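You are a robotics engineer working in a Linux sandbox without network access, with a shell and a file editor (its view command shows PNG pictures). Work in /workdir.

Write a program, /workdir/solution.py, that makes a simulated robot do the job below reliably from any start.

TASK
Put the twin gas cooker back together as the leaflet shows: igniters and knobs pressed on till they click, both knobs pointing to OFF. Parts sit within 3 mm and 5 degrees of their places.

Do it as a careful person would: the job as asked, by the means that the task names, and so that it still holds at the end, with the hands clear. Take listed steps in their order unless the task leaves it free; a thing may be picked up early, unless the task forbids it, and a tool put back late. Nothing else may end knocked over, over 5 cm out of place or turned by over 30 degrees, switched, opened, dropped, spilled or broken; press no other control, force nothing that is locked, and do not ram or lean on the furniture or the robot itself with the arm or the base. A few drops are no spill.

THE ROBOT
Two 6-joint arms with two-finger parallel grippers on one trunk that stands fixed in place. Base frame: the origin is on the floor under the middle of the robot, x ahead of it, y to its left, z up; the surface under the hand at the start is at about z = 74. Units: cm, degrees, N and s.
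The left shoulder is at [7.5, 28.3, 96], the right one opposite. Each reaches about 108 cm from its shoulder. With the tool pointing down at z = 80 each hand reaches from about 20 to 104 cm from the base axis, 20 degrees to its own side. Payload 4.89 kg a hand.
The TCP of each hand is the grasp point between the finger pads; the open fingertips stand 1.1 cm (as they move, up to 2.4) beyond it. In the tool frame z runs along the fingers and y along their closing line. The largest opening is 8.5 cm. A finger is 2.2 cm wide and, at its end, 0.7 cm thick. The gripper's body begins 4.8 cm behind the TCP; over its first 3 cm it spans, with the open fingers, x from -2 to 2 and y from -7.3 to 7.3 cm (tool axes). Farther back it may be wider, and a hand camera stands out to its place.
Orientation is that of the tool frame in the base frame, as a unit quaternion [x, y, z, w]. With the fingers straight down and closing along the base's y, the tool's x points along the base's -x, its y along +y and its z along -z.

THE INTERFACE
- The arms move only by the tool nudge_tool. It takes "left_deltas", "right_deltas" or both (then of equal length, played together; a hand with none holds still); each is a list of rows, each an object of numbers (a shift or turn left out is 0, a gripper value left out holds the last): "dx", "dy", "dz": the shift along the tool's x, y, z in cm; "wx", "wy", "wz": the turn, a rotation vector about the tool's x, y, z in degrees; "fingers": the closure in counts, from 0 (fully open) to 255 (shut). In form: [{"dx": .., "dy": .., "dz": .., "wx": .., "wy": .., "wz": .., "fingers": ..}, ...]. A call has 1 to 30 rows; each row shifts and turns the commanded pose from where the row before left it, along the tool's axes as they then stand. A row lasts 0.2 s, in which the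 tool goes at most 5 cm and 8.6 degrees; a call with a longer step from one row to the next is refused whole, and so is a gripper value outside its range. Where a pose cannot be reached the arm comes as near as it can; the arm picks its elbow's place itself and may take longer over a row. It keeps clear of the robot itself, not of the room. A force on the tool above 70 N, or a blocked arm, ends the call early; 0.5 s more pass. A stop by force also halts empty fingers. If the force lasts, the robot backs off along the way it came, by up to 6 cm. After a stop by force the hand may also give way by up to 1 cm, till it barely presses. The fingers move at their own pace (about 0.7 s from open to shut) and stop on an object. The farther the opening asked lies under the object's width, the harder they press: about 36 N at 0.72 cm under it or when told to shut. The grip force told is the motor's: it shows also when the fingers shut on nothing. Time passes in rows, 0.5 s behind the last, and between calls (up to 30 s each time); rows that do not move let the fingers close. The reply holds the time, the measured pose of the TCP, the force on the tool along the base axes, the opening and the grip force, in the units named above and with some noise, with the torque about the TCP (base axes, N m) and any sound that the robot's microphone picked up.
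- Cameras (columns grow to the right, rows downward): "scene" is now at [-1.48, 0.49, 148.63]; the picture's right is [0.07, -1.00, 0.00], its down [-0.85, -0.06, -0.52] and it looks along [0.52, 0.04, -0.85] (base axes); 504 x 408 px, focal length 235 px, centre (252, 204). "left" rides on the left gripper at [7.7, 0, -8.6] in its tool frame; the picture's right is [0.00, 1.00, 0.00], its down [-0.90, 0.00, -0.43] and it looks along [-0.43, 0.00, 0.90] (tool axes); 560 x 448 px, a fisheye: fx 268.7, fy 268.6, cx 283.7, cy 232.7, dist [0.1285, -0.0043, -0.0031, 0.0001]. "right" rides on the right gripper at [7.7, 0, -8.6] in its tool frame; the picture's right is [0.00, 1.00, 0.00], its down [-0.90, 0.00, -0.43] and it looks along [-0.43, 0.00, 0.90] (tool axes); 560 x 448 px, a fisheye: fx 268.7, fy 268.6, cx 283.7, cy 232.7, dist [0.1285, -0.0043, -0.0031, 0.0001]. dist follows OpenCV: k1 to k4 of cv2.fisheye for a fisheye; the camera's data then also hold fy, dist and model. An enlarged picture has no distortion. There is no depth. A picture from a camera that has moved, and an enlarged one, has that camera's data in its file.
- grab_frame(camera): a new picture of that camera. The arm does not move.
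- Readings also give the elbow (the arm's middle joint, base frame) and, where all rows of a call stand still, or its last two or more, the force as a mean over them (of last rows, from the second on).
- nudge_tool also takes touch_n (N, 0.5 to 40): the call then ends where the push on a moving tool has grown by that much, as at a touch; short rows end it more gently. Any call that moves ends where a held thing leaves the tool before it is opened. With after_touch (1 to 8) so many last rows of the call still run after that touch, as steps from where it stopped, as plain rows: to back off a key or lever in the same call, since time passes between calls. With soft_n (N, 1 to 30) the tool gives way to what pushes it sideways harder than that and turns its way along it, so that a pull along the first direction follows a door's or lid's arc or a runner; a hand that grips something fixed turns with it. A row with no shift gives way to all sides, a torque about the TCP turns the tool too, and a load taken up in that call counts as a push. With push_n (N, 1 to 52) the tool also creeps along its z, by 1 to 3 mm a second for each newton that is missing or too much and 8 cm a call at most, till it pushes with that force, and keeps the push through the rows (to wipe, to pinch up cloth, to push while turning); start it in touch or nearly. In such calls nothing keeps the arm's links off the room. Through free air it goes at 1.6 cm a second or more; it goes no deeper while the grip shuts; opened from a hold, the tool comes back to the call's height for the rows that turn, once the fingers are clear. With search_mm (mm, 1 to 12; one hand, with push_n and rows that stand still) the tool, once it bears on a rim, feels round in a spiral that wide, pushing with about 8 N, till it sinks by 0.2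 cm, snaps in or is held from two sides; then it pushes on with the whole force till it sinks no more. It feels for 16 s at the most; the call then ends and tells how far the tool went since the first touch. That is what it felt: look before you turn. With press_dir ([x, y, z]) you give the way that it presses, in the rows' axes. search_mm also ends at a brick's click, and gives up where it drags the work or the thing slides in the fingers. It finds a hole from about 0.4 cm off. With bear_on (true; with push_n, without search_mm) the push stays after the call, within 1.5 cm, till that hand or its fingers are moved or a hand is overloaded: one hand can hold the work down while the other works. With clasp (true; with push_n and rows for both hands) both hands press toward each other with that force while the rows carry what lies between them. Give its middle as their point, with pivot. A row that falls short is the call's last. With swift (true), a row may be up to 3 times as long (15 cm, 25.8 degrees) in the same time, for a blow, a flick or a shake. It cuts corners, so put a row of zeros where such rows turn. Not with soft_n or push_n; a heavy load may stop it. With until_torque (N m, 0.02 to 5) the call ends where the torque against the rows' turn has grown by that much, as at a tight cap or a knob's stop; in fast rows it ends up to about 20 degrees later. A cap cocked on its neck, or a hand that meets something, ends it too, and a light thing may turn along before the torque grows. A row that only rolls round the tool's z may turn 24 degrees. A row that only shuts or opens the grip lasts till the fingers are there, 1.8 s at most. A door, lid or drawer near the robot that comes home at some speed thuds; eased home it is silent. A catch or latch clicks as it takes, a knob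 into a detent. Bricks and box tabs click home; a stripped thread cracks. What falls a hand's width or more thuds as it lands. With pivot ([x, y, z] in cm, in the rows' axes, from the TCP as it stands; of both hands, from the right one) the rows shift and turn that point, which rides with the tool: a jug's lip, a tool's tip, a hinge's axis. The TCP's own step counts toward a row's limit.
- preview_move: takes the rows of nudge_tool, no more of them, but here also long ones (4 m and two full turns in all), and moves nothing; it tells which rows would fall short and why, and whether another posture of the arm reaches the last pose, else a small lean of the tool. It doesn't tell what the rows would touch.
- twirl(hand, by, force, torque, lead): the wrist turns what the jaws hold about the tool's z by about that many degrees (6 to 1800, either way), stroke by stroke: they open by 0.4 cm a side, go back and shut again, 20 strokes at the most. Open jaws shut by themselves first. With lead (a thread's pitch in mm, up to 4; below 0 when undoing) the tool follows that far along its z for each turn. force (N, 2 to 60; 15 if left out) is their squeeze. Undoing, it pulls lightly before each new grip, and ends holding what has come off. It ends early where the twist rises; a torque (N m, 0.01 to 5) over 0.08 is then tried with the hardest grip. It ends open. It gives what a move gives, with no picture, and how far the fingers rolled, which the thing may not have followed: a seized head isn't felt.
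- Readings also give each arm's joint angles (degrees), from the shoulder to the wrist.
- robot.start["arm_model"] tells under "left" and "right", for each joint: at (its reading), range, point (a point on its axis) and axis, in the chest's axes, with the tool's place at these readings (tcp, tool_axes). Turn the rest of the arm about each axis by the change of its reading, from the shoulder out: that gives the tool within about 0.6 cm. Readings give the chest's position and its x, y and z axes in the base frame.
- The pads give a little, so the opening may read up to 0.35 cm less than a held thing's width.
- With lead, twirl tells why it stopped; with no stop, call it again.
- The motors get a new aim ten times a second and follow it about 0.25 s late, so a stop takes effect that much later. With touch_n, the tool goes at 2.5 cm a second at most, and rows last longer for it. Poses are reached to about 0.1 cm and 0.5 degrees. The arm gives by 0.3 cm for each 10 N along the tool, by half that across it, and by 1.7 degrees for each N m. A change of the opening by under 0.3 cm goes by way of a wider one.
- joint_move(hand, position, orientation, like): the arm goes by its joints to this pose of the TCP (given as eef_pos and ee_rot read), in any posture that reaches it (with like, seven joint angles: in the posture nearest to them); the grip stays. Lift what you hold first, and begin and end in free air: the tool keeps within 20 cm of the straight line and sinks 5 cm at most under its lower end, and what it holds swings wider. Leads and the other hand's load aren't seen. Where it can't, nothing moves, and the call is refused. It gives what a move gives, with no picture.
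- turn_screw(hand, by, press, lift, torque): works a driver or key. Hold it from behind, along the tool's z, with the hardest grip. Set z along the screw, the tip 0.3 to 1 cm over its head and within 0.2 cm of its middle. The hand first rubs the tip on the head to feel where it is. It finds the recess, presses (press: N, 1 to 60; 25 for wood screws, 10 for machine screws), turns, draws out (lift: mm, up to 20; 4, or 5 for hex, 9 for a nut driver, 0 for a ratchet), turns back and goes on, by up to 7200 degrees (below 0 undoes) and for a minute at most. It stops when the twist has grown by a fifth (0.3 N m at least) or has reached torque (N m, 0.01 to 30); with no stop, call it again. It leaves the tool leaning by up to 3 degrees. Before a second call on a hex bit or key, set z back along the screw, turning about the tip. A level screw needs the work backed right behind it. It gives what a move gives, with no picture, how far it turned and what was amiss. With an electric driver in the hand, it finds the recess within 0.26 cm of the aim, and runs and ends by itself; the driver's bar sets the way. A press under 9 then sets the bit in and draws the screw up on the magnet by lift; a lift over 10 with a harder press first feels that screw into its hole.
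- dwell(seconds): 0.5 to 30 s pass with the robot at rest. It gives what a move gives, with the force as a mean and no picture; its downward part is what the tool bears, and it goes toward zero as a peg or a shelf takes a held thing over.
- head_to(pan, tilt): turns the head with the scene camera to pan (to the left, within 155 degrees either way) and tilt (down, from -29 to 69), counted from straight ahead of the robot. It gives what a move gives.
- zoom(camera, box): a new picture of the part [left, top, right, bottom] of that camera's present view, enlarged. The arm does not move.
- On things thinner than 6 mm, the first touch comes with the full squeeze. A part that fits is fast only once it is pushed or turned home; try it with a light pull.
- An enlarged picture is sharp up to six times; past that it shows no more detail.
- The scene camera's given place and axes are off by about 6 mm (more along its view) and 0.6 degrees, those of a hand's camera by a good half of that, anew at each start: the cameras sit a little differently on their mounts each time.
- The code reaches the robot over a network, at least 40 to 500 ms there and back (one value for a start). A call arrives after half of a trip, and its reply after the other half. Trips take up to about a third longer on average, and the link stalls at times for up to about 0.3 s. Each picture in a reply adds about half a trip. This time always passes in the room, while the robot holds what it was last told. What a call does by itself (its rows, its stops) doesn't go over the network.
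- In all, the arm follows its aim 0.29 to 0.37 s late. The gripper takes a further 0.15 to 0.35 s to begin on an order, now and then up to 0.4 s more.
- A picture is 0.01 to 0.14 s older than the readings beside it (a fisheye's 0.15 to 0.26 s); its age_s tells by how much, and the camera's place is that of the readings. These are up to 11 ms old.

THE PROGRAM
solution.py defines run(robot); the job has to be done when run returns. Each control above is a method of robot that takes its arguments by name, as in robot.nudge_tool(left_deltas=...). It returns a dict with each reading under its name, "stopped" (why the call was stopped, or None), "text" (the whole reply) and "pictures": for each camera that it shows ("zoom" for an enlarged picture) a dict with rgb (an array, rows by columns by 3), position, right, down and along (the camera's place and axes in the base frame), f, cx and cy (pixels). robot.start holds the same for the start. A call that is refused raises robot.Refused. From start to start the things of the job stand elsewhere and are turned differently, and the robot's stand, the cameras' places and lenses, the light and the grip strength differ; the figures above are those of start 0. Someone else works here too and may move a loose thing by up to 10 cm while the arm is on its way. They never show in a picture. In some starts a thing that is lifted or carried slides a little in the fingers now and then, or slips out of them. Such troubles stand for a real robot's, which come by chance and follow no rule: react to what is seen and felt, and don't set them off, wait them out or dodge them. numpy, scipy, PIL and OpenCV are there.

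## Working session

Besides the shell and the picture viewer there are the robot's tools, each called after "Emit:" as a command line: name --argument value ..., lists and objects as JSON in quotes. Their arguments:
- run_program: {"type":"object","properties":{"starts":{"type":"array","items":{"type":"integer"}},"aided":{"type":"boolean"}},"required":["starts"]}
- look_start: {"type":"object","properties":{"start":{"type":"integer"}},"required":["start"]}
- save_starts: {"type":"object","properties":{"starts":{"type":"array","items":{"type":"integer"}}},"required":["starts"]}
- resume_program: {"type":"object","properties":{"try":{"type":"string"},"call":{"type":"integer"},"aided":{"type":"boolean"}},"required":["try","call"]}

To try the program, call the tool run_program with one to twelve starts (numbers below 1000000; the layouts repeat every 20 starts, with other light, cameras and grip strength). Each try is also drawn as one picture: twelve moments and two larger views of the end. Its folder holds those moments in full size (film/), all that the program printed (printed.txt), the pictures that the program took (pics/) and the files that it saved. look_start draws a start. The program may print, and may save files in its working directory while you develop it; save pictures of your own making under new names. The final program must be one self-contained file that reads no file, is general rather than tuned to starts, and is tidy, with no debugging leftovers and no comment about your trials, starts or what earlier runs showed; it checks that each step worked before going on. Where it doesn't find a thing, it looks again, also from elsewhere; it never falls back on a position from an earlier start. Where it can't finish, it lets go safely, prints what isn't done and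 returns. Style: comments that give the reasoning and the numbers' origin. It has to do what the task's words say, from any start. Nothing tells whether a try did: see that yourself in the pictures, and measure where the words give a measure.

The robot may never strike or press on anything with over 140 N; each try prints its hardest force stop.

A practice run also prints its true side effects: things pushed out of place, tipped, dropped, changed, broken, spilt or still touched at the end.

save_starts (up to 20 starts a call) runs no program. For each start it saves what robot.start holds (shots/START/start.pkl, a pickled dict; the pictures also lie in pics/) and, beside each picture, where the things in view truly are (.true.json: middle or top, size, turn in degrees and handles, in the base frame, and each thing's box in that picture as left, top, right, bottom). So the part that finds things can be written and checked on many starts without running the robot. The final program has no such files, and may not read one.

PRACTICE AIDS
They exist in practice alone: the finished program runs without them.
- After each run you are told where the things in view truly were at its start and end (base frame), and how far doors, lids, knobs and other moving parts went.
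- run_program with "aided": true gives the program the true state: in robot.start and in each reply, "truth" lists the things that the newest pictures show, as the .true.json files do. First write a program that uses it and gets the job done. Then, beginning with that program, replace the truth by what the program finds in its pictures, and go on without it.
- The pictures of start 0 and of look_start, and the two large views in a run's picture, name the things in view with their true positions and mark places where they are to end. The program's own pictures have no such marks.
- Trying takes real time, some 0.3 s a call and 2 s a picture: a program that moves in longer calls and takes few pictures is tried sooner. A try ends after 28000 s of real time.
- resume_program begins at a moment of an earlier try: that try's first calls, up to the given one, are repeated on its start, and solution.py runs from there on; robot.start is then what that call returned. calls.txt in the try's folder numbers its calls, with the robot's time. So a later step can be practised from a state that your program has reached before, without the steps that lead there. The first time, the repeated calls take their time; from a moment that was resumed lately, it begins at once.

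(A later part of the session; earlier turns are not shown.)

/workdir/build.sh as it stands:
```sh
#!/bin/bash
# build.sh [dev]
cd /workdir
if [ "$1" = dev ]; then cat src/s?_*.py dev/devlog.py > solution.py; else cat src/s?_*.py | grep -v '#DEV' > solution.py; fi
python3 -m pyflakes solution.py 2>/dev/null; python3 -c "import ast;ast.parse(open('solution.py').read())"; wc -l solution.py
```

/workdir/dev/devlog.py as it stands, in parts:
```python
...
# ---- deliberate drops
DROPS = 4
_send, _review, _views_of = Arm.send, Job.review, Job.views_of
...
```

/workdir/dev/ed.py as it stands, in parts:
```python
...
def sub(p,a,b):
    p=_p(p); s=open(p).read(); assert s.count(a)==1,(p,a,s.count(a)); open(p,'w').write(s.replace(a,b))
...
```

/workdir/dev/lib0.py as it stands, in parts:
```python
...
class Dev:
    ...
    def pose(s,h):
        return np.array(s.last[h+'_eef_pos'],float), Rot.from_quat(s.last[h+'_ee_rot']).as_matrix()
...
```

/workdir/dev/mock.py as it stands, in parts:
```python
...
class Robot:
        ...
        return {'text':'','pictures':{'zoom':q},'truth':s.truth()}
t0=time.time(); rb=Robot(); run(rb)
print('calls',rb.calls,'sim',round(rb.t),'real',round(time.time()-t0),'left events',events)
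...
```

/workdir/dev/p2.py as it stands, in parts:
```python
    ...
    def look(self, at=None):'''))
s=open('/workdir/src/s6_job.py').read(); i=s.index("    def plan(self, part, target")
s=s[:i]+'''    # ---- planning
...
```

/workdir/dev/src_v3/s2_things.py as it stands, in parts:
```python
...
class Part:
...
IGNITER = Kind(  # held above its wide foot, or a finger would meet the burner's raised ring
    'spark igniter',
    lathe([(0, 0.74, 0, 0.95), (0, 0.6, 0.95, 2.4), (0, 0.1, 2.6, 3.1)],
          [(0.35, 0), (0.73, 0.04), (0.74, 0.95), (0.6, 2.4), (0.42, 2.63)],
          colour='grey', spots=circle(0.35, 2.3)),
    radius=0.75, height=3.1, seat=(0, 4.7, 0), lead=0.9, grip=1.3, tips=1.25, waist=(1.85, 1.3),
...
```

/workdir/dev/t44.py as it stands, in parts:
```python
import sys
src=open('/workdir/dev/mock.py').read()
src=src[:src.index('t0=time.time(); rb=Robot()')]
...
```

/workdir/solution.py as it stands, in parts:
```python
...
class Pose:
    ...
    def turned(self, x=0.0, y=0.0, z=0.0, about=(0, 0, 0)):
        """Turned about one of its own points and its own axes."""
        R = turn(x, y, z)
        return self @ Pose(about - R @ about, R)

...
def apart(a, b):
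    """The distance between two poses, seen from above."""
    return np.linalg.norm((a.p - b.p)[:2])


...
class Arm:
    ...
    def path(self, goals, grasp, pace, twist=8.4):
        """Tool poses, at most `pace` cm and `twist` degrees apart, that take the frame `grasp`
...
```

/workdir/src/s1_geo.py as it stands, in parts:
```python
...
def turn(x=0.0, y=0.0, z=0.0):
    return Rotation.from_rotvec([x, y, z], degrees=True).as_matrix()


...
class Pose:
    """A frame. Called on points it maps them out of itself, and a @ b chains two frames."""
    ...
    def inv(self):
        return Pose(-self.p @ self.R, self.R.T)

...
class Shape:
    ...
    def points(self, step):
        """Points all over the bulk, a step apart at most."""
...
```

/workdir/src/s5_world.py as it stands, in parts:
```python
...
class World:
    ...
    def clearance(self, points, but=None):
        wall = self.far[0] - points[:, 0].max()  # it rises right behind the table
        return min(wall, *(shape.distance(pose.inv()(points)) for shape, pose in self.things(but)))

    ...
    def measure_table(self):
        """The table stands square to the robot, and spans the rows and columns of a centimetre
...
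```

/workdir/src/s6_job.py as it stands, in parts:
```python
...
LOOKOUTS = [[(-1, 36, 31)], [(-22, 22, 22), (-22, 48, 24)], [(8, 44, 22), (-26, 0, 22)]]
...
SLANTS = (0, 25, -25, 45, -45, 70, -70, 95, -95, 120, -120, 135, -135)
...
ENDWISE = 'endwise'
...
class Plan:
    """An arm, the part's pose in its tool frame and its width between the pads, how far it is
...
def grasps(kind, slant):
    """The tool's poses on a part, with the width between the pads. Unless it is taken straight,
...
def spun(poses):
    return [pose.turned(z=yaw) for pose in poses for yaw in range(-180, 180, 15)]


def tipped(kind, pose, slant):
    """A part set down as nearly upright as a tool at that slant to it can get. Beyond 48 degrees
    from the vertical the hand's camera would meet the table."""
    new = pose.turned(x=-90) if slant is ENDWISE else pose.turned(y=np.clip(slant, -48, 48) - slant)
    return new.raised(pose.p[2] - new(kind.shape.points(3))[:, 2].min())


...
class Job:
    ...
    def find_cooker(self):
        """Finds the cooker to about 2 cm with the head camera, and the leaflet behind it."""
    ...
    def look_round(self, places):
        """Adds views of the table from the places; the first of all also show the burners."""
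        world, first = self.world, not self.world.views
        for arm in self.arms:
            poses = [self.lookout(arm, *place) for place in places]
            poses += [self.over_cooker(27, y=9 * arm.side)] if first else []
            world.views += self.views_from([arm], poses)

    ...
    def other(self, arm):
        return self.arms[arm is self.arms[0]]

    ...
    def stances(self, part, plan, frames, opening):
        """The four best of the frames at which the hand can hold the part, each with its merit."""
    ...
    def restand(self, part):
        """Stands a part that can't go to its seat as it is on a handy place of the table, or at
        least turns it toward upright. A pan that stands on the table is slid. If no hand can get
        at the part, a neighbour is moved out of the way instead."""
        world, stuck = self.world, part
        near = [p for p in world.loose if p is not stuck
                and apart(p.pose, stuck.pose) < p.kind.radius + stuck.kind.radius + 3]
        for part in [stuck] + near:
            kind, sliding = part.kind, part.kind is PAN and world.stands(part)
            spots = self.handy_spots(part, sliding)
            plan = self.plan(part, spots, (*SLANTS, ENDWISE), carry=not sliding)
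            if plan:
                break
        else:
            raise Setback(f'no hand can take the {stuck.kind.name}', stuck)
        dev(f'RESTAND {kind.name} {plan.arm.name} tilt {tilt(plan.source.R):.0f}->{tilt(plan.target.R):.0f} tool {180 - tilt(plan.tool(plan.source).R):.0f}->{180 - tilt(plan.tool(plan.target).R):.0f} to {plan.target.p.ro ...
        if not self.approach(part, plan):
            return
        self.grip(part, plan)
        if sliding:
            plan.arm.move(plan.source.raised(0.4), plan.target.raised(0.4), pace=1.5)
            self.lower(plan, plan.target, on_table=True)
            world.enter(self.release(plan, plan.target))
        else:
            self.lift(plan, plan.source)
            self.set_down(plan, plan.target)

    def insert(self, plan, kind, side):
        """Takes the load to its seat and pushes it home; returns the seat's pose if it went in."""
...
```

```bash
cd /workdir; cat > dev/t45.py <<'EOF'
import sys
src=open('/workdir/dev/mock.py').read()
src=src[:src.index('t0=time.time(); rb=Robot()')]
sys.argv=['mock.py','5']
exec(compile(src,'mock','exec'))
rb=Robot(); job=Job(rb)
for a in job.arms: a.strength=22
job.find_cooker(); w=job.world; w.cooker=CK[0]
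job.look_round(LOOKOUTS[0]); w.first_views=list(w.views); w.measure_table()
for kind in (IGNITER,):
 for dist in (1.5,2.5,3.5,4.5,5.5):
  line=''
  for yaw in range(0,360,20):
    R=CK[0].R@turn(z=yaw)@turn(x=90)
    ig=Part(kind,Pose(CK[0]([-15-dist,10,-5+kind.radius])-R@kind.middle,R)); w.loose=[ig]
    if w.clearance(ig.pose(kind.shape.points(1)),ig)<.01: line+=' x '; continue
    ok=set()
    for arm in job.arms:
      for slant in (*SLANTS,ENDWISE):
        for tool,width in grasps(kind,slant):
            plan=Plan(arm,tool.inv(),width,0)
            if job.stances(ig,plan,spun([ig.pose]),1.6): ok.add(slant)
    line+=' '+('S' if ok-{ENDWISE} else '-')+('E' if ENDWISE in ok else '-')
  print(dist,line,flush=True)
EOF
cd dev; time python3 t45.py
```

```text
1.5  -E -E -- -- x  x  -- -- -E -E -E x  x  x  x  x  x  -E
2.5  -E -E -- -- S- S- -- -- -E -E SE S- S- S- S- S- S- SE
3.5  SE SE SE SE S- S- S- SE SE SE SE SE S- S- S- SE SE SE
4.5  SE SE SE SE S- S- SE SE SE SE SE SE SE S- S- SE SE SE
5.5  SE SE SE SE SE SE SE SE SE SE SE SE SE SE SE SE SE SE
real	0m13.949s
user	0m15.489s
sys	0m0.969s
```

```bash
cd /workdir; python3 - <<'EOF'
import sys; sys.path.insert(0,'dev')
from ed import *
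sub('src/s6_job.py',"""        near = [p for p in world.loose if p is not stuck
                and apart(p.pose, stuck.pose) < p.kind.radius + stuck.kind.radius + 3]
        for part in [stuck] + near:
""","""
        def gap(other):
            return apart(Pose(other.middle), Pose(stuck.middle)) - other.kind.radius

        # The open fingers' links reach 6 cm beyond what they take.
        near = [p for p in world.loose if p is not stuck and gap(p) < stuck.kind.radius + 6]
        for part in [stuck] + sorted(near, key=gap):
""")
sub('src/s6_job.py',"""    new = pose.turned(x=-90) if slant is ENDWISE else pose.turned(y=np.clip(slant, -48, 48) - slant)
""","""    new = pose.turned(-90, 0) if slant is ENDWISE else pose.turned(y=np.clip(slant, -48, 48) - slant)
""")
EOF
cat dev/ed.py; grep -n "ENDWISE" src/s6_job.py; ./build.sh; awk 'length>100 {print FILENAME": "FNR": "length}' solution.py
```

```text
def _p(p): return p if '/' in p else '/workdir/src/'+p+('' if p.endswith('.py') else '.py')
def sub(p,a,b):
    p=_p(p); s=open(p).read(); assert s.count(a)==1,(p,a,s.count(a)); open(p,'w').write(s.replace(a,b))
def between(p,a,b,new):
    p=_p(p); s=open(p).read(); assert s.count(a)==1,(a,s.count(a)); i=s.index(a); j=s.index(b,i+1) if b else len(s); open(p,'w').write(s[:i]+new+s[j:])
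10:ENDWISE = 'endwise'
35:    if slant is ENDWISE:
52:    new = pose.turned(-90, 0) if slant is ENDWISE else pose.turned(y=np.clip(slant, -48, 48) - slant)
477:            plan = self.plan(part, spots, (*SLANTS, ENDWISE), carry=not sliding)
1709 solution.py
solution.py: 1168: 101
```

```bash
cd /workdir; python3 - <<'EOF'
import sys; sys.path.insert(0,'dev')
from ed import *
sub('src/s6_job.py',"""    new = pose.turned(-90, 0) if slant is ENDWISE else pose.turned(y=np.clip(slant, -48, 48) - slant)
""","""    angles = (-90, 0) if slant is ENDWISE else (0, np.clip(slant, -48, 48) - slant)
    new = pose.turned(*angles)
""")
EOF
./build.sh; awk 'length>100 {print FILENAME": "FNR": "length}' solution.py; ./build.sh dev; sed -i 's/^DROPS = 4/DROPS = 0/' solution.py; cd dev; (timeout 900 python3 -u mock.py 5 lyingigniter > /tmp/mock_out.txt 2>&1 &) ; sleep 3; echo started
```

```text
1710 solution.py
1811 solution.py
started
```

Emit:
run_program --starts '[700,701,702,703,704,705,706,707,708,709,710,711]'

```text
start 700: the program ran to its end; ended at 690 s after 349 calls; force stops 0; side effects: none; picture: runs/027_start700/film.png
truly, at the start (base frame, cm): cooker body middle [52.4, 5.9, 77.2], turned -90.0 degrees; burner base middle [34.0, 34.0, 75.2], turned 103.0 degrees; flame ring middle [53.2, 32.3, 74.8], turned 103.0 degrees; burner cap middle [66.2, 31.9, 74.6], turned -9.0 degrees; wind guard middle [35.4, 50.5, 76.6], turned -36.0 degrees; crepe pan middle [57.0, 52.4, 75.2], turned 66.0 degrees; burner base middle [56.2, -25.1, 75.2], turned 50.0 degrees; flame ring middle [45.3, -24.6, 74.8], turned -98.0 degrees; burner cap middle [32.1, -18.7, 74.6], turned 158.0 degrees; wind guard middle [60.1, -40.3, 76.6], turned 100.0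 degrees; crepe pan middle [34.5, -40.4, 75.2], turned 26.0 degrees; spark igniter middle [32.2, 23.8, 75.5], turned 89.0 degrees; gas knob middle [41.1, 29.4, 75.3], turned 97.0 degrees; spark igniter middle [45.3, -14.4, 75.5], turned -93.0 degrees; gas knob middle [31.3, -4.4, 75.3], turned -77.0 degrees; leaflet middle [77.8, 5.6, 87.3], turned -90.0 degrees
truly, at the end (base frame, cm): cooker body middle [52.4, 5.9, 77.2], turned -90.0 degrees; wind guard middle [54.4, 15.0, 81.6], turned -111.0 degrees; crepe pan middle [54.3, 15.0, 84.7], turned 22.0 degrees; wind guard middle [54.5, -3.1, 81.6], turned 130.0 degrees; crepe pan middle [54.6, -3.2, 84.7], turned 57.0 degrees; gas knob middle [43.1, 14.9, 80.5], turned -90.0 degrees; gas knob middle [43.1, -3.1, 80.5], turned -90.0 degrees
grip [22.4, 23.6]
The cooker is together.

start 701: the program ran to its end; ended at 689 s after 351 calls; force stops 0; side effects: none; picture: runs/027_start701/film.png
truly, at the start (base frame, cm): cooker body middle [50.7, 11.4, 77.2], turned -93.0 degrees; burner base middle [36.2, 37.2, 75.2], turned 73.0 degrees; flame ring middle [48.5, 38.4, 74.8], turned -153.0 degrees; burner cap middle [63.2, 38.8, 74.6], turned 123.0 degrees; wind guard middle [38.4, 56.4, 76.6], turned -47.0 degrees; crepe pan middle [58.4, 52.9, 75.2], turned -84.0 degrees; burner base middle [63.9, -17.7, 75.2], turned -116.0 degrees; flame ring middle [54.6, -18.3, 74.8], turned 100.0 degrees; burner cap middle [45.4, -12.8, 74.6], turned 43.0 degrees; wind guard middle [66.1, -31.3, 76.6], turned -8.0 degrees; crepe pan middle [38.7, -36.7, 75.2], turned 5.0 degrees; spark igniter middle [38.3, -19.2, 75.5], turned 58.0 degrees; gas knob middle [31.8, -6.0, 75.3], turned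 -1.0 degrees; spark igniter middle [30.9, 23.4, 75.5], turned 27.0 degrees; gas knob middle [32.6, 3.8, 75.3], turned 10.0 degrees; leaflet middle [77.9, 10.0, 87.3], turned -90.0 degrees
truly, at the end (base frame, cm): cooker body middle [50.7, 11.4, 77.2], turned -93.0 degrees; wind guard middle [53.1, 20.3, 81.6], turned -107.0 degrees; crepe pan middle [53.1, 20.2, 84.7], turned -119.0 degrees; wind guard middle [52.2, 2.3, 81.6], turned 38.0 degrees; crepe pan middle [52.2, 2.4, 84.7], turned 76.0 degrees; gas knob middle [41.0, 2.9, 80.5], turned -93.0 degrees; gas knob middle [41.9, 20.9, 80.5], turned -93.0 degrees; bottle plate middle [42.5, -84.0, 75.7], turned -94.0 degrees
grip [20.3, 19.8]
harder spark igniter 20 gap -0.01 clicked True
The cooker is together.

start 702: the program ran to its end; ended at 720 s after 337 calls; force stops 0; side effects: none; picture: runs/027_start702/film.png
truly, at the start (base frame, cm): cooker body middle [53.1, 9.4, 77.2], turned -91.0 degrees; burner base middle [46.6, 39.6, 75.2], turned -95.0 degrees; flame ring middle [54.6, 35.9, 74.8], turned -84.0 degrees; burner cap middle [66.6, 41.2, 74.6], turned 84.0 degrees; wind guard middle [34.9, 53.2, 76.6], turned 20.0 degrees; crepe pan middle [57.4, 59.4, 75.2], turned -92.0 degrees; burner base middle [37.5, -24.7, 75.2], turned 140.0 degrees; flame ring middle [58.6, -14.5, 74.8], turned -163.0 degrees; burner cap middle [33.3, -8.7, 74.6], turned -113.0 degrees; wind guard middle [62.7, -29.3, 76.6], turned -122.0 degrees; crepe pan middle [39.2, -38.3, 75.2], turned 93.0 degrees; spark igniter middle [29.7, 31.8, 75.5], turned -17.0 degrees; gas knob middle [40.6, 33.1, 75.3], turned -102.0 degrees; spark igniter middle [35.9, 32.7, 75.5], turned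 -86.0 degrees; gas knob middle [31.3, 14.1, 75.3], turned -35.0 degrees; leaflet middle [77.9, 10.0, 87.3], turned -90.0 degrees
truly, at the end (base frame, cm): cooker body middle [53.1, 9.4, 77.2], turned -91.0 degrees; wind guard middle [55.4, 18.4, 81.6], turned -28.0 degrees; crepe pan middle [55.3, 18.4, 84.7], turned -135.0 degrees; wind guard middle [55.0, 0.4, 81.6], turned -91.0 degrees; crepe pan middle [55.1, 0.4, 84.7], turned 167.0 degrees; gas knob middle [44.0, 18.6, 80.5], turned -91.0 degrees; gas knob middle [43.7, 0.6, 80.5], turned -90.0 degrees; bottle plate middle [42.5, -84.0, 75.7], turned -94.0 degrees
grip [21.1, 21.1]
The cooker is together.

start 703: the program ran to its end; ended at 817 s after 371 calls; force stops 0; side effects: none; picture: runs/027_start703/film.png
truly, at the start (base frame, cm): cooker body middle [60.0, 7.6, 77.2], turned -89.0 degrees; burner base middle [41.6, 18.2, 75.2], turned -22.0 degrees; flame ring middle [40.5, 29.1, 74.8], turned 173.0 degrees; burner cap middle [64.8, 32.8, 74.6], turned -43.0 degrees; wind guard middle [48.0, 43.0, 76.6], turned -89.0 degrees; crepe pan middle [69.1, 49.2, 75.2], turned -157.0 degrees; burner base middle [39.9, -4.0, 75.2], turned 91.0 degrees; flame ring middle [61.7, -22.5, 74.8], turned -135.0 degrees; burner cap middle [52.2, -19.4, 74.6], turned -161.0 degrees; wind guard middle [77.7, -38.4, 76.6], turned -27.0 degrees; crepe pan middle [50.2, -40.3, 75.2], turned 93.0 degrees; spark igniter middle [50.3, 31.2, 75.5], turned -141.0 degrees; gas knob middle [41.9, 10.8, 75.3], turned -52.0 degrees; spark igniter middle [45.8, 32.5, 75.5], turned 89.0 degrees; gas knob middle [43.1, -21.0, 75.3], turned -168.0 degrees; leaflet middle [87.1, 4.0, 87.3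], turned -87.0 degrees
truly, at the end (base frame, cm): cooker body middle [60.0, 7.6, 77.2], turned -89.0 degrees; wind guard middle [61.8, 16.7, 81.6], turned -121.0 degrees; crepe pan middle [61.8, 16.7, 84.7], turned 173.0 degrees; wind guard middle [62.2, -1.3, 81.6], turned 5.0 degrees; crepe pan middle [62.3, -1.1, 84.7], turned 137.0 degrees; gas knob middle [50.5, 16.5, 80.5], turned -89.0 degrees; gas knob middle [50.9, -1.5, 80.5], turned -89.0 degrees
grip [18.7, 17.6]
stop ['move', 'travel'] stopped in row 7 (left hand): the held thing left the tool; the commanded pose is now the 
Looking again: the flame ring slipped out of the fingers.
sighted flame ring 0.90 [40.4 29.9 74.8] 
inspected flame ring 0.96 n=3 [40.4 29.8 74.8] 
The cooker is together.

start 704: the program ran to its end; ended at 875 s after 364 calls; force stops 0; side effects: none; picture: runs/027_start704/film.png
truly, at the start (base frame, cm): cooker body middle [62.5, 15.0, 77.2], turned -90.0 degrees; burner base middle [66.3, 41.8, 75.2], turned -56.0 degrees; flame ring middle [76.0, 41.4, 74.8], turned -176.0 degrees; burner cap middle [43.6, 27.4, 74.6], turned 49.0 degrees; wind guard middle [45.2, 57.5, 76.6], turned -97.0 degrees; crepe pan middle [68.6, 60.3, 75.2], turned 152.0 degrees; burner base middle [59.8, -7.8, 75.2], turned -93.0 degrees; flame ring middle [52.3, -11.6, 74.8], turned 24.0 degrees; burner cap middle [43.2, 2.2, 74.6], turned 154.0 degrees; wind guard middle [74.8, -20.7, 76.6], turned -121.0 degrees; crepe pan middle [51.2, -32.8, 75.2], turned -72.0 degrees; spark igniter middle [51.2, -19.6, 75.5], turned 144.0 degrees; gas knob middle [39.9, 19.7, 75.3], turned 168.0 degrees; spark igniter middle [43.5, 39.5, 75.5], turned -131.0 degrees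; gas knob middle [45.4, -6.8, 75.3], turned -2.0 degrees
truly, at the end (base frame, cm): cooker body middle [62.5, 15.0, 77.2], turned -90.0 degrees; wind guard middle [64.5, 24.0, 81.6], turned -144.0 degrees; crepe pan middle [64.6, 24.0, 84.7], turned 108.0 degrees; burner base middle [64.5, 6.0, 80.2], turned -134.0 degrees; wind guard middle [64.5, 5.9, 81.6], turned -107.0 degrees; crepe pan middle [64.5, 6.0, 84.7], turned -42.0 degrees; gas knob middle [53.2, 24.0, 80.5], turned -90.0 degrees; gas knob middle [53.2, 6.0, 80.5], turned -90.0 degrees; bottle plate middle [52.5, -79.0, 75.7], turned -94.0 degrees
grip [32.2, 22.8]
stop ['move', 'travel'] stopped in row 12 (left hand): the held thing left the tool; the commanded pose is now the
Looking again: the flame ring slipped out of the fingers.
sighted flame ring 0.83 [65.7 40.8 74.8] 
inspected flame ring 0.97 n=3 [65.8 40.8 74.8] 
The cooker is together.

start 705: the program ran to its end; ended at 833 s after 375 calls; force stops 0; side effects: none; picture: runs/027_start705/film.png
truly, at the start (base frame, cm): cooker body middle [62.5, -5.0, 77.2], turned -90.0 degrees; burner base middle [43.4, -4.9, 75.2], turned 128.0 degrees; flame ring middle [61.2, 18.2, 74.8], turned -108.0 degrees; burner cap middle [72.3, 22.8, 74.6], turned 91.0 degrees; wind guard middle [48.6, 34.6, 76.6], turned -95.0 degrees; crepe pan middle [76.5, 35.3, 75.2], turned 178.0 degrees; burner base middle [42.5, -30.1, 75.2], turned -45.0 degrees; flame ring middle [70.1, -31.8, 74.8], turned -167.0 degrees; burner cap middle [50.9, -28.7, 74.6], turned -95.0 degrees; wind guard middle [83.1, -48.0, 76.6], turned -78.0 degrees; crepe pan middle [49.7, -46.0, 75.2], turned -18.0 degrees; spark igniter middle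 [53.9, 23.2, 75.5], turned 92.0 degrees; gas knob middle [42.8, 6.6, 75.3], turned 11.0 degrees; spark igniter middle [44.1, 11.4, 75.5], turned 128.0 degrees; gas knob middle [62.9, -31.7, 75.3], turned -168.0 degrees; leaflet middle [87.9, -5.0, 87.3], turned -90.0 degrees
truly, at the end (base frame, cm): cooker body middle [62.5, -5.0, 77.2], turned -90.0 degrees; burner base middle [64.5, 4.0, 80.2], turned 154.0 degrees; wind guard middle [64.4, 4.0, 81.6], turned -125.0 degrees; crepe pan middle [64.4, 4.0, 84.7], turned 162.0 degrees; wind guard middle [64.5, -14.0, 81.6], turned -58.0 degrees; crepe pan middle [64.4, -14.0, 84.7], turned 42.0 degrees; gas knob middle [53.2, 4.0, 80.5], turned -90.0 degrees; gas knob middle [53.2, -14.0, 80.5], turned -90.0 degrees
grip [17.1, 21.6]
stop ['move', 'travel'] stopped in row 9 (right hand): the held thing left the tool; the commanded pose is now the
Looking again: the flame ring slipped out of the fingers.
sighted flame ring 0.81 [ 68.  -31.6  74.9] 
inspected flame ring 0.98 n=3 [ 68.  -31.6  74.9] 
The cooker is together.

start 706: the program ran to its end; ended at 721 s after 344 calls; force stops 0; side effects: none; picture: runs/027_start706/film.png
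truly, at the start (base frame, cm): cooker body middle [57.5, 0.8, 77.2], turned -92.0 degrees; burner base middle [49.1, 28.9, 75.2], turned 158.0 degrees; flame ring middle [57.9, 26.6, 74.8], turned -36.0 degrees; burner cap middle [38.1, 31.8, 74.6], turned 136.0 degrees; wind guard middle [44.2, 45.5, 76.6], turned -5.0 degrees; crepe pan middle [62.3, 42.8, 75.2], turned -85.0 degrees; burner base middle [37.8, -25.1, 75.2], turned -47.0 degrees; flame ring middle [66.6, -26.6, 74.8], turned 119.0 degrees; burner cap middle [48.7, -24.2, 74.6], turned 88.0 degrees; wind guard middle [70.4, -43.9, 76.6], turned -89.0 degrees; crepe pan middle [44.9, -45.1, 75.2], turned -164.0 degrees; spark igniter middle [40.5, 4.0, 75.5], turned -5.0 degrees; gas knob middle [36.6, -1.8, 75.3], turned -15.0 degrees; spark igniter middle [41.1, -15.7, 75.5], turned -23.0 degrees; gas knob middle [35.1, -17.1, 75.3], turned -164.0 degrees; leaflet middle [82.9, 0.0, 87.3], turned -90.0 degrees
truly, at the end (base frame, cm): cooker body middle [57.5, 0.8, 77.2], turned -92.0 degrees; wind guard middle [59.9, 9.7, 81.6], turned -51.0 degrees; crepe pan middle [59.9, 9.7, 84.7], turned -111.0 degrees; wind guard middle [59.3, -8.1, 81.6], turned -61.0 degrees; crepe pan middle [59.2, -8.3, 84.7], turned -155.0 degrees; gas knob middle [48.5, 10.1, 80.5], turned -91.0 degrees; gas knob middle [48.0, -7.9, 80.5], turned -92.0 degrees
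grip [16.3, 15.4]
The cooker is together.

start 707: the program ran to its end; ended at 915 s after 447 calls; force stops 0; side effects: none; picture: runs/027_start707/film.png
truly, at the start (base frame, cm): cooker body middle [47.2, 9.9, 77.2], turned -90.0 degrees; burner base middle [43.8, 33.1, 75.2], turned 4.0 degrees; flame ring middle [27.6, 34.3, 74.8], turned -24.0 degrees; burner cap middle [52.8, 33.6, 74.6], turned 103.0 degrees; wind guard middle [35.5, 50.9, 76.6], turned -68.0 degrees; crepe pan middle [56.7, 52.1, 75.2], turned 12.0 degrees; burner base middle [56.0, -14.5, 75.2], turned -63.0 degrees; flame ring middle [26.3, -16.5, 74.8], turned 157.0 degrees; burner cap middle [37.3, -17.8, 74.6], turned -74.0 degrees; wind guard middle [57.6, -29.9, 76.6], turned 25.0 degrees; crepe pan middle [36.5, -34.2, 75.2], turned 174.0 degrees; spark igniter middle [44.7, 39.5, 75.5], turned -24.0 degrees; gas knob middle [30.0, 10.5, 75.3], turned -96.0 degrees; spark igniter middle [30.4, 19.8, 75.5], turned 135.0 degrees; gas knob middle [27.6, -9.6, 75.3], turned -5.0 degrees; leaflet middle [72.0, 12.7, 87.3], turned -90.0 degrees
truly, at the end (base frame, cm): cooker body middle [47.2, 9.9, 77.2], turned -90.0 degrees; wind guard middle [49.1, 18.8, 81.6], turned -144.0 degrees; crepe pan middle [49.1, 18.8, 84.7], turned -21.0 degrees; wind guard middle [49.3, 0.9, 81.6], turned 71.0 degrees; crepe pan middle [49.2, 0.9, 84.7], turned -124.0 degrees; gas knob middle [37.8, 18.8, 80.5], turned -90.0 degrees; gas knob middle [37.9, 0.8, 80.5], turned -90.0 degrees; water pan middle [52.0, -84.5, 78.2], turned -87.0 degrees; bottle plate middle [37.5, -84.0, 75.7], turned -94.0 degrees
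grip [22.3, 25.0]
RESTAND flame ring left tilt 0->0 tool 25->25 to [43. 38. 74.]
stop ['move', 'travel'] stopped in row 8 (right hand): the held thing left the tool; the commanded pose is now the
Looking again: the wind guard slipped out of the fingers.
sighted wind guard 0.34 [ 58.  -29.4  76.6] 
inspected wind guard 0.89 n=3 [ 57.7 -29.5  76.6] 
Looking again: the crepe pan is not where it was seen.
sighted crepe pan 0.97 [51.5 44.7 75.3] 
inspected crepe pan 0.98 n=3 [51.4 44.7 75.3] 
The cooker is together.

start 708: the program ran to its end; ended at 786 s after 369 calls; force stops 0; side effects: none; picture: runs/027_start708/film.png
truly, at the start (base frame, cm): cooker body middle [51.8, 11.7, 77.2], turned -87.0 degrees; burner base middle [27.5, 39.3, 75.2], turned 81.0 degrees; flame ring middle [37.0, 36.8, 74.8], turned 179.0 degrees; burner cap middle [51.4, 36.0, 74.6], turned -64.0 degrees; wind guard middle [36.6, 59.9, 76.6], turned 109.0 degrees; crepe pan middle [57.7, 52.2, 75.2], turned -167.0 degrees; burner base middle [54.1, -13.2, 75.2], turned 155.0 degrees; flame ring middle [62.0, -16.6, 74.8], turned -104.0 degrees; burner cap middle [38.3, -12.5, 74.6], turned 146.0 degrees; wind guard middle [71.9, -36.1, 76.6], turned -48.0 degrees; crepe pan middle [42.3, -33.5, 75.2], turned 67.0 degrees; spark igniter middle [44.0, 37.1, 75.5], turned 42.0 degrees; gas knob middle [32.5, 10.3, 75.3], turned 100.0 degrees; spark igniter middle [45.1, -12.5, 75.5], turned 87.0 degrees; gas knob middle [32.0, 27.9, 75.3], turned -99.0 degrees; leaflet middle [77.1, 10.4, 87.3], turned -89.0 degrees
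truly, at the end (base frame, cm): cooker body middle [51.8, 11.7, 77.2], turned -87.0 degrees; wind guard middle [53.3, 20.9, 81.6], turned 53.0 degrees; crepe pan middle [53.3, 20.9, 84.7], turned 165.0 degrees; burner base middle [54.3, 2.8, 80.2], turned 144.0 degrees; wind guard middle [54.3, 2.8, 81.6], turned -15.0 degrees; crepe pan middle [54.3, 2.8, 84.7], turned 97.0 degrees; gas knob middle [43.0, 2.2, 80.5], turned -87.0 degrees; gas knob middle [42.0, 20.2, 80.5], turned -87.0 degrees; bottle plate middle [42.5, -84.0, 75.7], turned -94.0 degrees
grip [27.5, 24.3]
RESTAND burner base left tilt 0->0 tool 25->25 to [43. 47. 74.]
The cooker is together.

start 709: the program ran to its end; ended at 931 s after 401 calls; force stops 0; side effects: none; picture: runs/027_start709/film.png
truly, at the start (base frame, cm): cooker body middle [51.7, 0.4, 77.2], turned -90.0 degrees; burner base middle [39.4, 26.2, 75.2], turned -115.0 degrees; flame ring middle [53.5, 22.6, 74.8], turned 96.0 degrees; burner cap middle [54.6, 31.3, 74.6], turned -154.0 degrees; wind guard middle [42.2, 47.6, 76.6], turned -118.0 degrees; crepe pan middle [64.4, 47.1, 75.2], turned 109.0 degrees; burner base middle [33.8, -7.5, 75.2], turned -70.0 degrees; flame ring middle [51.0, -23.0, 74.8], turned 127.0 degrees; burner cap middle [37.2, -28.9, 74.6], turned 100.0 degrees; wind guard middle [73.7, -37.1, 76.6], turned -30.0 degrees; crepe pan middle [37.6, -45.3, 75.2], turned 42.0 degrees; spark igniter middle [34.8, 4.4, 75.5], turned 70.0 degrees; gas knob middle [31.9, 15.9, 75.3], turned -46.0 degrees; spark igniter middle [33.1, -20.6, 75.5], turned 177.0 degrees; gas knob middle [30.0, -28.8, 75.3], turned 41.0 degrees; leaflet middle [78.0, 0.2, 87.3], turned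 -89.0 degrees
truly, at the end (base frame, cm): cooker body middle [51.7, 0.4, 77.2], turned -90.0 degrees; wind guard middle [53.8, 9.4, 81.6], turned 180.0 degrees; crepe pan middle [53.7, 9.4, 84.7], turned 73.0 degrees; wind guard middle [53.7, -8.5, 81.6], turned 2.0 degrees; crepe pan middle [53.7, -8.4, 84.7], turned 103.0 degrees; gas knob middle [42.5, 9.5, 80.5], turned -90.0 degrees; gas knob middle [42.4, -8.5, 80.5], turned -89.0 degrees
grip [21.3, 22.3]
Looking again: the crepe pan is not where it was seen.
sighted crepe pan 0.97 [59.6 41.5 75.2] 
inspected crepe pan 0.97 n=3 [59.6 41.6 75.2] 
COOKER MOVED 0.38
SEARCH gas knob gap 0.83
NOT SEATED gas knob [0.25 0.03 0.  ] 0.0 -0.4 clicked True
SEARCH gas knob gap 0.83
NOT SEATED gas knob [ 0.25 -0.02  0.  ] 0.0 -0.2 clicked True
COOKER MOVED 0.35
The cooker is together.

start 710: the program ran to its end; ended at 703 s after 347 calls; force stops 0; side effects: none; picture: runs/027_start710/film.png
truly, at the start (base frame, cm): cooker body middle [63.4, -0.5, 77.2], turned -89.0 degrees; burner base middle [51.1, 23.6, 75.2], turned -100.0 degrees; flame ring middle [67.5, 24.8, 74.8], turned 107.0 degrees; burner cap middle [75.5, 28.6, 74.6], turned -102.0 degrees; wind guard middle [42.7, 45.5, 76.6], turned 140.0 degrees; crepe pan middle [65.0, 43.7, 75.2], turned 171.0 degrees; burner base middle [53.6, -27.8, 75.2], turned 9.0 degrees; flame ring middle [71.8, -26.0, 74.8], turned -18.0 degrees; burner cap middle [43.7, -14.0, 74.6], turned 45.0 degrees; wind guard middle [73.6, -42.0, 76.6], turned 64.0 degrees; crepe pan middle [44.0, -44.6, 75.2], turned -62.0 degrees; spark igniter middle [59.5, -24.6, 75.5], turned 88.0 degrees; gas knob middle [40.3, 10.9, 75.3], turned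 39.0 degrees; spark igniter middle [45.8, 29.3, 75.5], turned 158.0 degrees; gas knob middle [43.4, 2.2, 75.3], turned 83.0 degrees; leaflet middle [87.9, 0.0, 87.3], turned -90.0 degrees
truly, at the end (base frame, cm): cooker body middle [63.4, -0.5, 77.2], turned -89.0 degrees; wind guard middle [65.3, 8.5, 81.6], turned 95.0 degrees; crepe pan middle [65.2, 8.5, 84.7], turned 139.0 degrees; wind guard middle [65.6, -9.4, 81.6], turned 95.0 degrees; crepe pan middle [65.5, -9.3, 84.7], turned -3.0 degrees; gas knob middle [54.0, 8.4, 80.5], turned -89.0 degrees; gas knob middle [54.2, -9.6, 80.5], turned -89.0 degrees
grip [17.3, 17.2]
The cooker is together.

start 711: the program ran to its end; ended at 838 s after 399 calls; force stops 0; side effects: none; picture: runs/027_start711/film.png
truly, at the start (base frame, cm): cooker body middle [62.8, 7.1, 77.2], turned -89.0 degrees; burner base middle [42.4, 9.9, 75.2], turned -6.0 degrees; flame ring middle [41.6, 17.3, 74.8], turned -92.0 degrees; burner cap middle [51.1, 30.7, 74.6], turned -158.0 degrees; wind guard middle [50.4, 45.4, 76.6], turned -143.0 degrees; crepe pan middle [75.4, 49.3, 75.2], turned -82.0 degrees; burner base middle [65.8, -24.0, 75.2], turned 172.0 degrees; flame ring middle [59.4, -16.1, 74.8], turned -85.0 degrees; burner cap middle [45.3, -20.7, 74.6], turned 144.0 degrees; wind guard middle [81.6, -27.8, 76.6], turned 101.0 degrees; crepe pan middle [47.8, -39.8, 75.2], turned -115.0 degrees; spark igniter middle [45.5, -6.5, 75.5], turned 97.0 degrees; gas knob middle [40.9, 29.8, 75.3], turned -143.0 degrees; spark igniter middle [74.9, 30.8, 75.5], turned 12.0 degrees; gas knob middle [40.8, -7.3, 75.3], turned 151.0 degrees
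truly, at the end (base frame, cm): cooker body middle [62.8, 7.1, 77.2], turned -89.0 degrees; wind guard middle [64.6, 16.1, 81.6], turned -169.0 degrees; crepe pan middle [64.6, 16.2, 84.7], turned -96.0 degrees; wind guard middle [64.7, -1.9, 81.6], turned 117.0 degrees; crepe pan middle [64.7, -1.9, 84.7], turned -53.0 degrees; gas knob middle [53.4, 16.0, 80.5], turned -90.0 degrees; gas knob middle [53.6, -2.0, 80.5], turned -89.0 degrees
grip [15.1, 16.9]
stop ['move', 'travel'] stopped in row 10 (right hand): the held thing left the tool; the commanded pose is now th
Looking again: the burner base slipped out of the fingers.
sighted burner base 0.73 [ 65.8 -20.4  75.2] 
inspected burner base 0.96 n=3 [ 65.7 -20.4  75.2] 
Looking again: the burner base is not where it was seen.
sighted burner base 0.72 [ 57.6 -26.2  75.2] 
inspected burner base 0.95 n=3 [ 57.6 -26.2  75.2] 
The cooker is together.
```

```bash
cd /workdir; cat /tmp/mock_out.txt; ls runs/027_start709 | grep -v '^[0-9]'; grep -v '^    ' runs/027_start709/log.txt | tail -60; grep -h '^end crepe\|^end wind' runs/027_*/log.txt | awk '{print}' | paste - - - - 
```

```text
grip [22, 22]
   [event] lyingigniter
stop ['move', 'travel'] the held thing left the tool
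Looking again: the spark igniter slipped out of the fingers.
sighted spark igniter 0.54 [47.  10.3 74.7] err [-0.05  0.07 -0.03] tilt 84.1/89 z [74.8]
inspected spark igniter 0.68 n=3 [47.1 10.2 74.8] err [-0.02  0.02  0.  ] tilt 89.8/89 z [74.8]
RESTAND gas knob left tilt 0->0 tool 0->0 to [39.  3. 74.]
Looking again: no hand can take the spark igniter.
sighted spark igniter 0.54 [47.  10.2 74.7] err [-0.05  0.05 -0.03] tilt 84.3/89 z [74.8]
inspected spark igniter 0.68 n=3 [47.1 10.2 74.7] err [-0.02  0.03 -0.01] tilt 89.9/89 z [74.8]
Looking again: no hand can take the spark igniter.
sighted spark igniter 0.53 [47.  10.2 74.7] err [-0.05  0.07 -0.04] tilt 84.1/89 z [74.8]
inspected spark igniter 0.68 n=3 [47.1 10.2 74.7] err [-0.02  0.03 -0.01] tilt 90.1/89 z [74.8]
Looking again: no hand can take the spark igniter.
sighted spark igniter 0.54 [47.  10.3 74.7] err [-0.06  0.07 -0.04] tilt 84.1/89 z [74.8]
inspected spark igniter 0.68 n=3 [47.1 10.2 74.7] err [-0.02  0.02 -0.  ] tilt 89.8/89 z [74.8]
Looking again: no hand can take the spark igniter.
sighted spark igniter 0.54 [47.  10.2 74.7] err [-0.05  0.06 -0.04] tilt 84.2/89 z [74.8]
inspected spark igniter 0.69 n=3 [47.1 10.2 74.7] err [-0.03  0.03 -0.  ] tilt 90.6/89 z [74.8]
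Looking again: no hand can take the spark igniter.
sighted spark igniter 0.44 [46.6 10.7 74.8] err [-0.45  0.54  0.04] tilt 93.6/89 z [74.8]
inspected spark igniter 0.67 n=3 [47.1 10.2 74.7] err [-0.02  0.02 -0.01] tilt 90.4/89 z [74.8]
Looking again: no hand can take the spark igniter.
sighted spark igniter 0.55 [47.  10.2 74.7] err [-0.05  0.06 -0.04] tilt 84.4/89 z [74.8]
inspected spark igniter 0.69 n=3 [47.1 10.2 74.7] err [-0.02  0.03 -0.  ] tilt 90.5/89 z [74.8]
Looking again: no hand can take the spark igniter.
sighted spark igniter 0.54 [47.1 10.2 74.7] err [-0.04  0.06 -0.03] tilt 84.3/89 z [74.8]
inspected spark igniter 0.69 n=3 [47.1 10.2 74.7] err [-0.02  0.02 -0.01] tilt 89.9/89 z [74.8]
Looking again: no hand can take the spark igniter.
sighted spark igniter 0.55 [47.1 10.2 74.7] err [-0.04  0.05 -0.04] tilt 84.4/89 z [74.8]
inspected spark igniter 0.69 n=3 [47.1 10.2 74.7] err [-0.02  0.03 -0.  ] tilt 90.5/89 z [74.8]
Looking again: no hand can take the spark igniter.
sighted spark igniter 0.54 [47.1 10.2 74.7] err [-0.04  0.05 -0.02] tilt 84.4/89 z [74.8]
inspected spark igniter 0.68 n=3 [47.1 10.2 74.7] err [-0.02  0.03 -0.01] tilt 90.6/89 z [74.8]
Looking again: no hand can take the spark igniter.
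sighted spark igniter 0.54 [47.  10.2 74.7] err [-0.05  0.06 -0.03] tilt 84.4/89 z [74.8]
inspected spark igniter 0.69 n=3 [47.1 10.2 74.7] err [-0.02  0.02 -0.02] tilt 90.0/89 z [74.8]
Looking again: no hand can take the spark igniter.
sighted spark igniter 0.55 [47.1 10.2 74.7] err [-0.04  0.06 -0.04] tilt 84.4/89 z [74.8]
inspected spark igniter 0.69 n=3 [47.1 10.2 74.7] err [-0.02  0.02 -0.01] tilt 89.9/89 z [74.8]
Looking again: no hand can take the spark igniter.
sighted spark igniter 0.54 [47.  10.2 74.7] err [-0.05  0.07 -0.03] tilt 84.3/89 z [74.8]
inspected spark igniter 0.69 n=3 [47.1 10.2 74.8] err [-0.02  0.02  0.  ] tilt 89.8/89 z [74.8]
Not done: the right spark igniter, the left spark igniter, the right burner base, the left burner base, the right flame ring, the left flame ring, the right burner cap, the left burner cap, the right wind guard, the left wind guard, the right crepe pan, the left crepe pan, the right gas knob, the left gas knob.
calls 175 sim 499 real 610 left events []
WRONG burner base [-21.1   0.1  -5. ] 0.0
WRONG flame ring [-3.3 23.2 -5. ] 0.0
WRONG burner cap [ 7.8 27.7 -5. ] 0.0
WRONG wind guard [-15.9  39.6  -5. ] 0.0
WRONG crepe pan [12.  40.3 -5. ] 0.0
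WRONG burner base [-22.  -25.2  -5. ] 0.0
WRONG flame ring [  5.6 -26.8  -5. ] 0.0
WRONG burner cap [-13.6 -23.7  -5. ] 0.0
WRONG wind guard [ 18.6 -43.   -5. ] 8.537736462515939e-07
WRONG crepe pan [-14.9 -41.   -5. ] 0.0
WRONG spark igniter [-10.6  28.1  -5. ] 0.0
WRONG gas knob [-25.71   7.61  -5.  ] 2.699869328381916e-06
WRONG spark igniter [-18.4   16.37  -4.25] 89.99999999999999
WRONG gas knob [ -1.6 -26.7  -5. ] 0.0
calls.txt
film
film.png
log.txt
pics
printed.txt
solution.py
check crepe pan 0.92 [-0.06  0.14  0.  ] 0.0
review took 27 s
== crepe pan 1 left yaws -0 -30 lean 56
close crepe pan 0.95 moved 0.02 
gripped 0.96 
grasp crepe pan 0.96 change [ 0.08 -0.07  0.03] [-0.9 -1.3  0.3] 
grasp crepe pan 0.94 change [0.   0.02 0.09] [ 0.2 -0.2 -0.1] 
cooker 0.21 -> 0.21 shift 0.07
touch gap 0.05
pressed gap 0.05 clicked False
released crepe pan 0.97 
end crepe pan [-0.04  0.02  0.  ] 0.0 -30.0 clicked False
== gas knob -1 left yaws 130 -0 lean 0
close gas knob 0.86 moved 0.08 
grasp gas knob 0.83 change [-0.02 -0.07 -0.37] [ 0.  -0.1 -0.2] 
cooker 0.62 -> 0.75 shift 0.38
COOKER MOVED 0.38
touch gap 0.05
pressed gap 0.05 clicked True
MISS [-0.08 -0.08  0.52] [ 0.  -0.6 -0. ] F [0.4, -0.7, -0.2]
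released gas knob 0.81 
end gas knob [-0.08  0.01  0.  ] 0.0 0.0 clicked True
== gas knob 1 right yaws 41 1 lean 0
MISS [-0.38  0.03 -0.22] [-0.3  0.   0.2] F [0.2, 0.6, 0.0]
close gas knob 0.89 moved 0.02 
grasp gas knob 0.82 change [-0.02 -0.02  0.01] [-0.   0.1 -0.1] 
cooker 0.84 -> 0.95 shift 0.40
touch gap 0.85
SEARCH gas knob gap 0.83
pressed gap 0.00 clicked True
released gas knob 0.90 
NOT SEATED gas knob [0.25 0.03 0.  ] 0.0 -0.4 clicked True
== gas knob 1 left yaws 0 1 lean 0
close gas knob 0.92 moved 0.05 
grasp gas knob 0.79 change [0.   0.01 0.  ] [-0.  -0.   0.2] 
cooker 0.91 -> 0.95 shift 0.31
touch gap 0.85
SEARCH gas knob gap 0.83
pressed gap -0.01 clicked True
released gas knob 0.92 
NOT SEATED gas knob [ 0.25 -0.02  0.  ] 0.0 -0.2 clicked True
== gas knob 1 left yaws 0 1 lean 0
close gas knob 0.92 moved 0.04 
grasp gas knob 0.81 change [0.02 0.01 0.08] [-0.  -0.2  0. ] 
cooker 0.78 -> 0.95 shift 0.35
COOKER MOVED 0.35
touch gap 0.69
pressed gap 0.07 clicked True
released gas knob 0.90 
end gas knob [0.01 0.   0.  ] 0.0 0.1 clicked True
cooker 0.94 -> 0.94 shift 0.09
check crepe pan 0.90 [-0.12  0.08  0.  ] 0.0
check crepe pan 0.90 [-0.11 -0.01  0.  ] 0.0
check gas knob 0.87 [-0.06 -0.01  0.  ] 0.0
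check gas knob 0.87 [-0.02  0.    0.  ] 0.0
check crepe pan 0.90 [-0.12  0.08  0.  ] 0.0
check crepe pan 0.90 [-0.11 -0.01  0.  ] 0.0
check gas knob 0.87 [-0.06 -0.01  0.  ] 0.0
check gas knob 0.87 [-0.02  0.    0.  ] 0.0
review took 9 s
end wind guard [ 0.1  -0.09  0.  ] 0.0 15.0 clicked False	end wind guard [0.02 0.04 0.  ] 0.0 -45.0 clicked False	end crepe pan [ 0.14 -0.13  0.  ] 0.0 30.0 clicked False	end crepe pan [-0.15  0.1   0.  ] 0.0 -30.0 clicked False
end wind guard [-0.09  0.04  0.  ] 0.0 30.0 clicked False	end wind guard [-0.08 -0.    0.  ] 0.0 -0.0 clicked False	end crepe pan [-0.    0.06  0.  ] 0.0 45.0 clicked False	end crepe pan [-0.06 -0.08  0.  ] 0.0 -15.0 clicked False
end wind guard [-0.04 -0.05  0.  ] 0.0 15.0 clicked False	end wind guard [ 0.01 -0.04  0.  ] 0.0 0.0 clicked False	end crepe pan [ 0.11 -0.04  0.  ] 0.0 45.0 clicked False	end crepe pan [-0.03 -0.01  0.  ] 0.0 -30.0 clicked False
end wind guard [0.02 0.01 0.  ] 0.0 15.0 clicked False	end wind guard [-0.02  0.01  0.  ] 0.0 -0.0 clicked False	end crepe pan [0.12 0.15 0.  ] 0.0 30.0 clicked False	end crepe pan [-0.01  0.03  0.  ] 0.0 -30.0 clicked False
end wind guard [-0.04 -0.09  0.  ] 0.0 15.0 clicked False	end wind guard [-0.11  0.    0.  ] 0.0 0.0 clicked False	end crepe pan [-0.03  0.04  0.  ] 0.0 -30.0 clicked False	end crepe pan [ 0.11 -0.06  0.  ] 0.0 -15.0 clicked False
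end wind guard [0.06 0.05 0.  ] 0.0 -0.0 clicked False	end wind guard [-0.1  -0.02  0.  ] 0.0 -15.0 clicked False	end crepe pan [-0.06 -0.03  0.  ] 0.0 30.0 clicked False	end crepe pan [-0.11  0.    0.  ] 0.0 -30.0 clicked False
end wind guard [ 0.06 -0.03  0.  ] 0.0 15.0 clicked False	end wind guard [-0.03 -0.09  0.  ] 0.0 -15.0 clicked False	end crepe pan [-0.05 -0.02  0.  ] 0.0 15.0 clicked False	end crepe pan [ 0.18 -0.06  0.  ] 0.0 -30.0 clicked False
end wind guard [ 0.04 -0.05  0.  ] 0.0 45.0 clicked False	end wind guard [-0.01 -0.04  0.  ] 0.0 -45.0 clicked False	end crepe pan [-0.01 -0.02  0.  ] 0.0 45.0 clicked False	end crepe pan [-0.02 -0.1   0.  ] 0.0 -15.0 clicked False
end wind guard [-0.01 -0.01  0.  ] 0.0 15.0 clicked False	end wind guard [0.   0.06 0.  ] 0.0 -0.0 clicked False	end crepe pan [-0.  0.  0.] 0.0 -30.0 clicked False	end crepe pan [-0.    0.12  0.  ] 0.0 -15.0 clicked False
end wind guard [ 0.08 -0.08  0.  ] 0.0 15.0 clicked False	end wind guard [-0.01 -0.03  0.  ] 0.0 -15.0 clicked False	end crepe pan [-0.05  0.09  0.  ] 0.0 30.0 clicked False	end crepe pan [-0.04  0.02  0.  ] 0.0 -30.0 clicked False
end wind guard [-0.01 -0.05  0.  ] 0.0 15.0 clicked False	end wind guard [-0.01 -0.07  0.  ] 0.0 -15.0 clicked False	end crepe pan [-0.04  0.13  0.  ] 0.0 30.0 clicked False	end crepe pan [-0.09  0.01  0.  ] 0.0 -30.0 clicked False
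end wind guard [-0.09 -0.06  0.  ] 0.0 15.0 clicked False	end wind guard [-0.09 -0.04  0.  ] 0.0 -0.0 clicked False	end crepe pan [-0.19  0.03  0.  ] 0.0 30.0 clicked False	end crepe pan [-0.03  0.13  0.  ] 0.0 -30.0 clicked False
```

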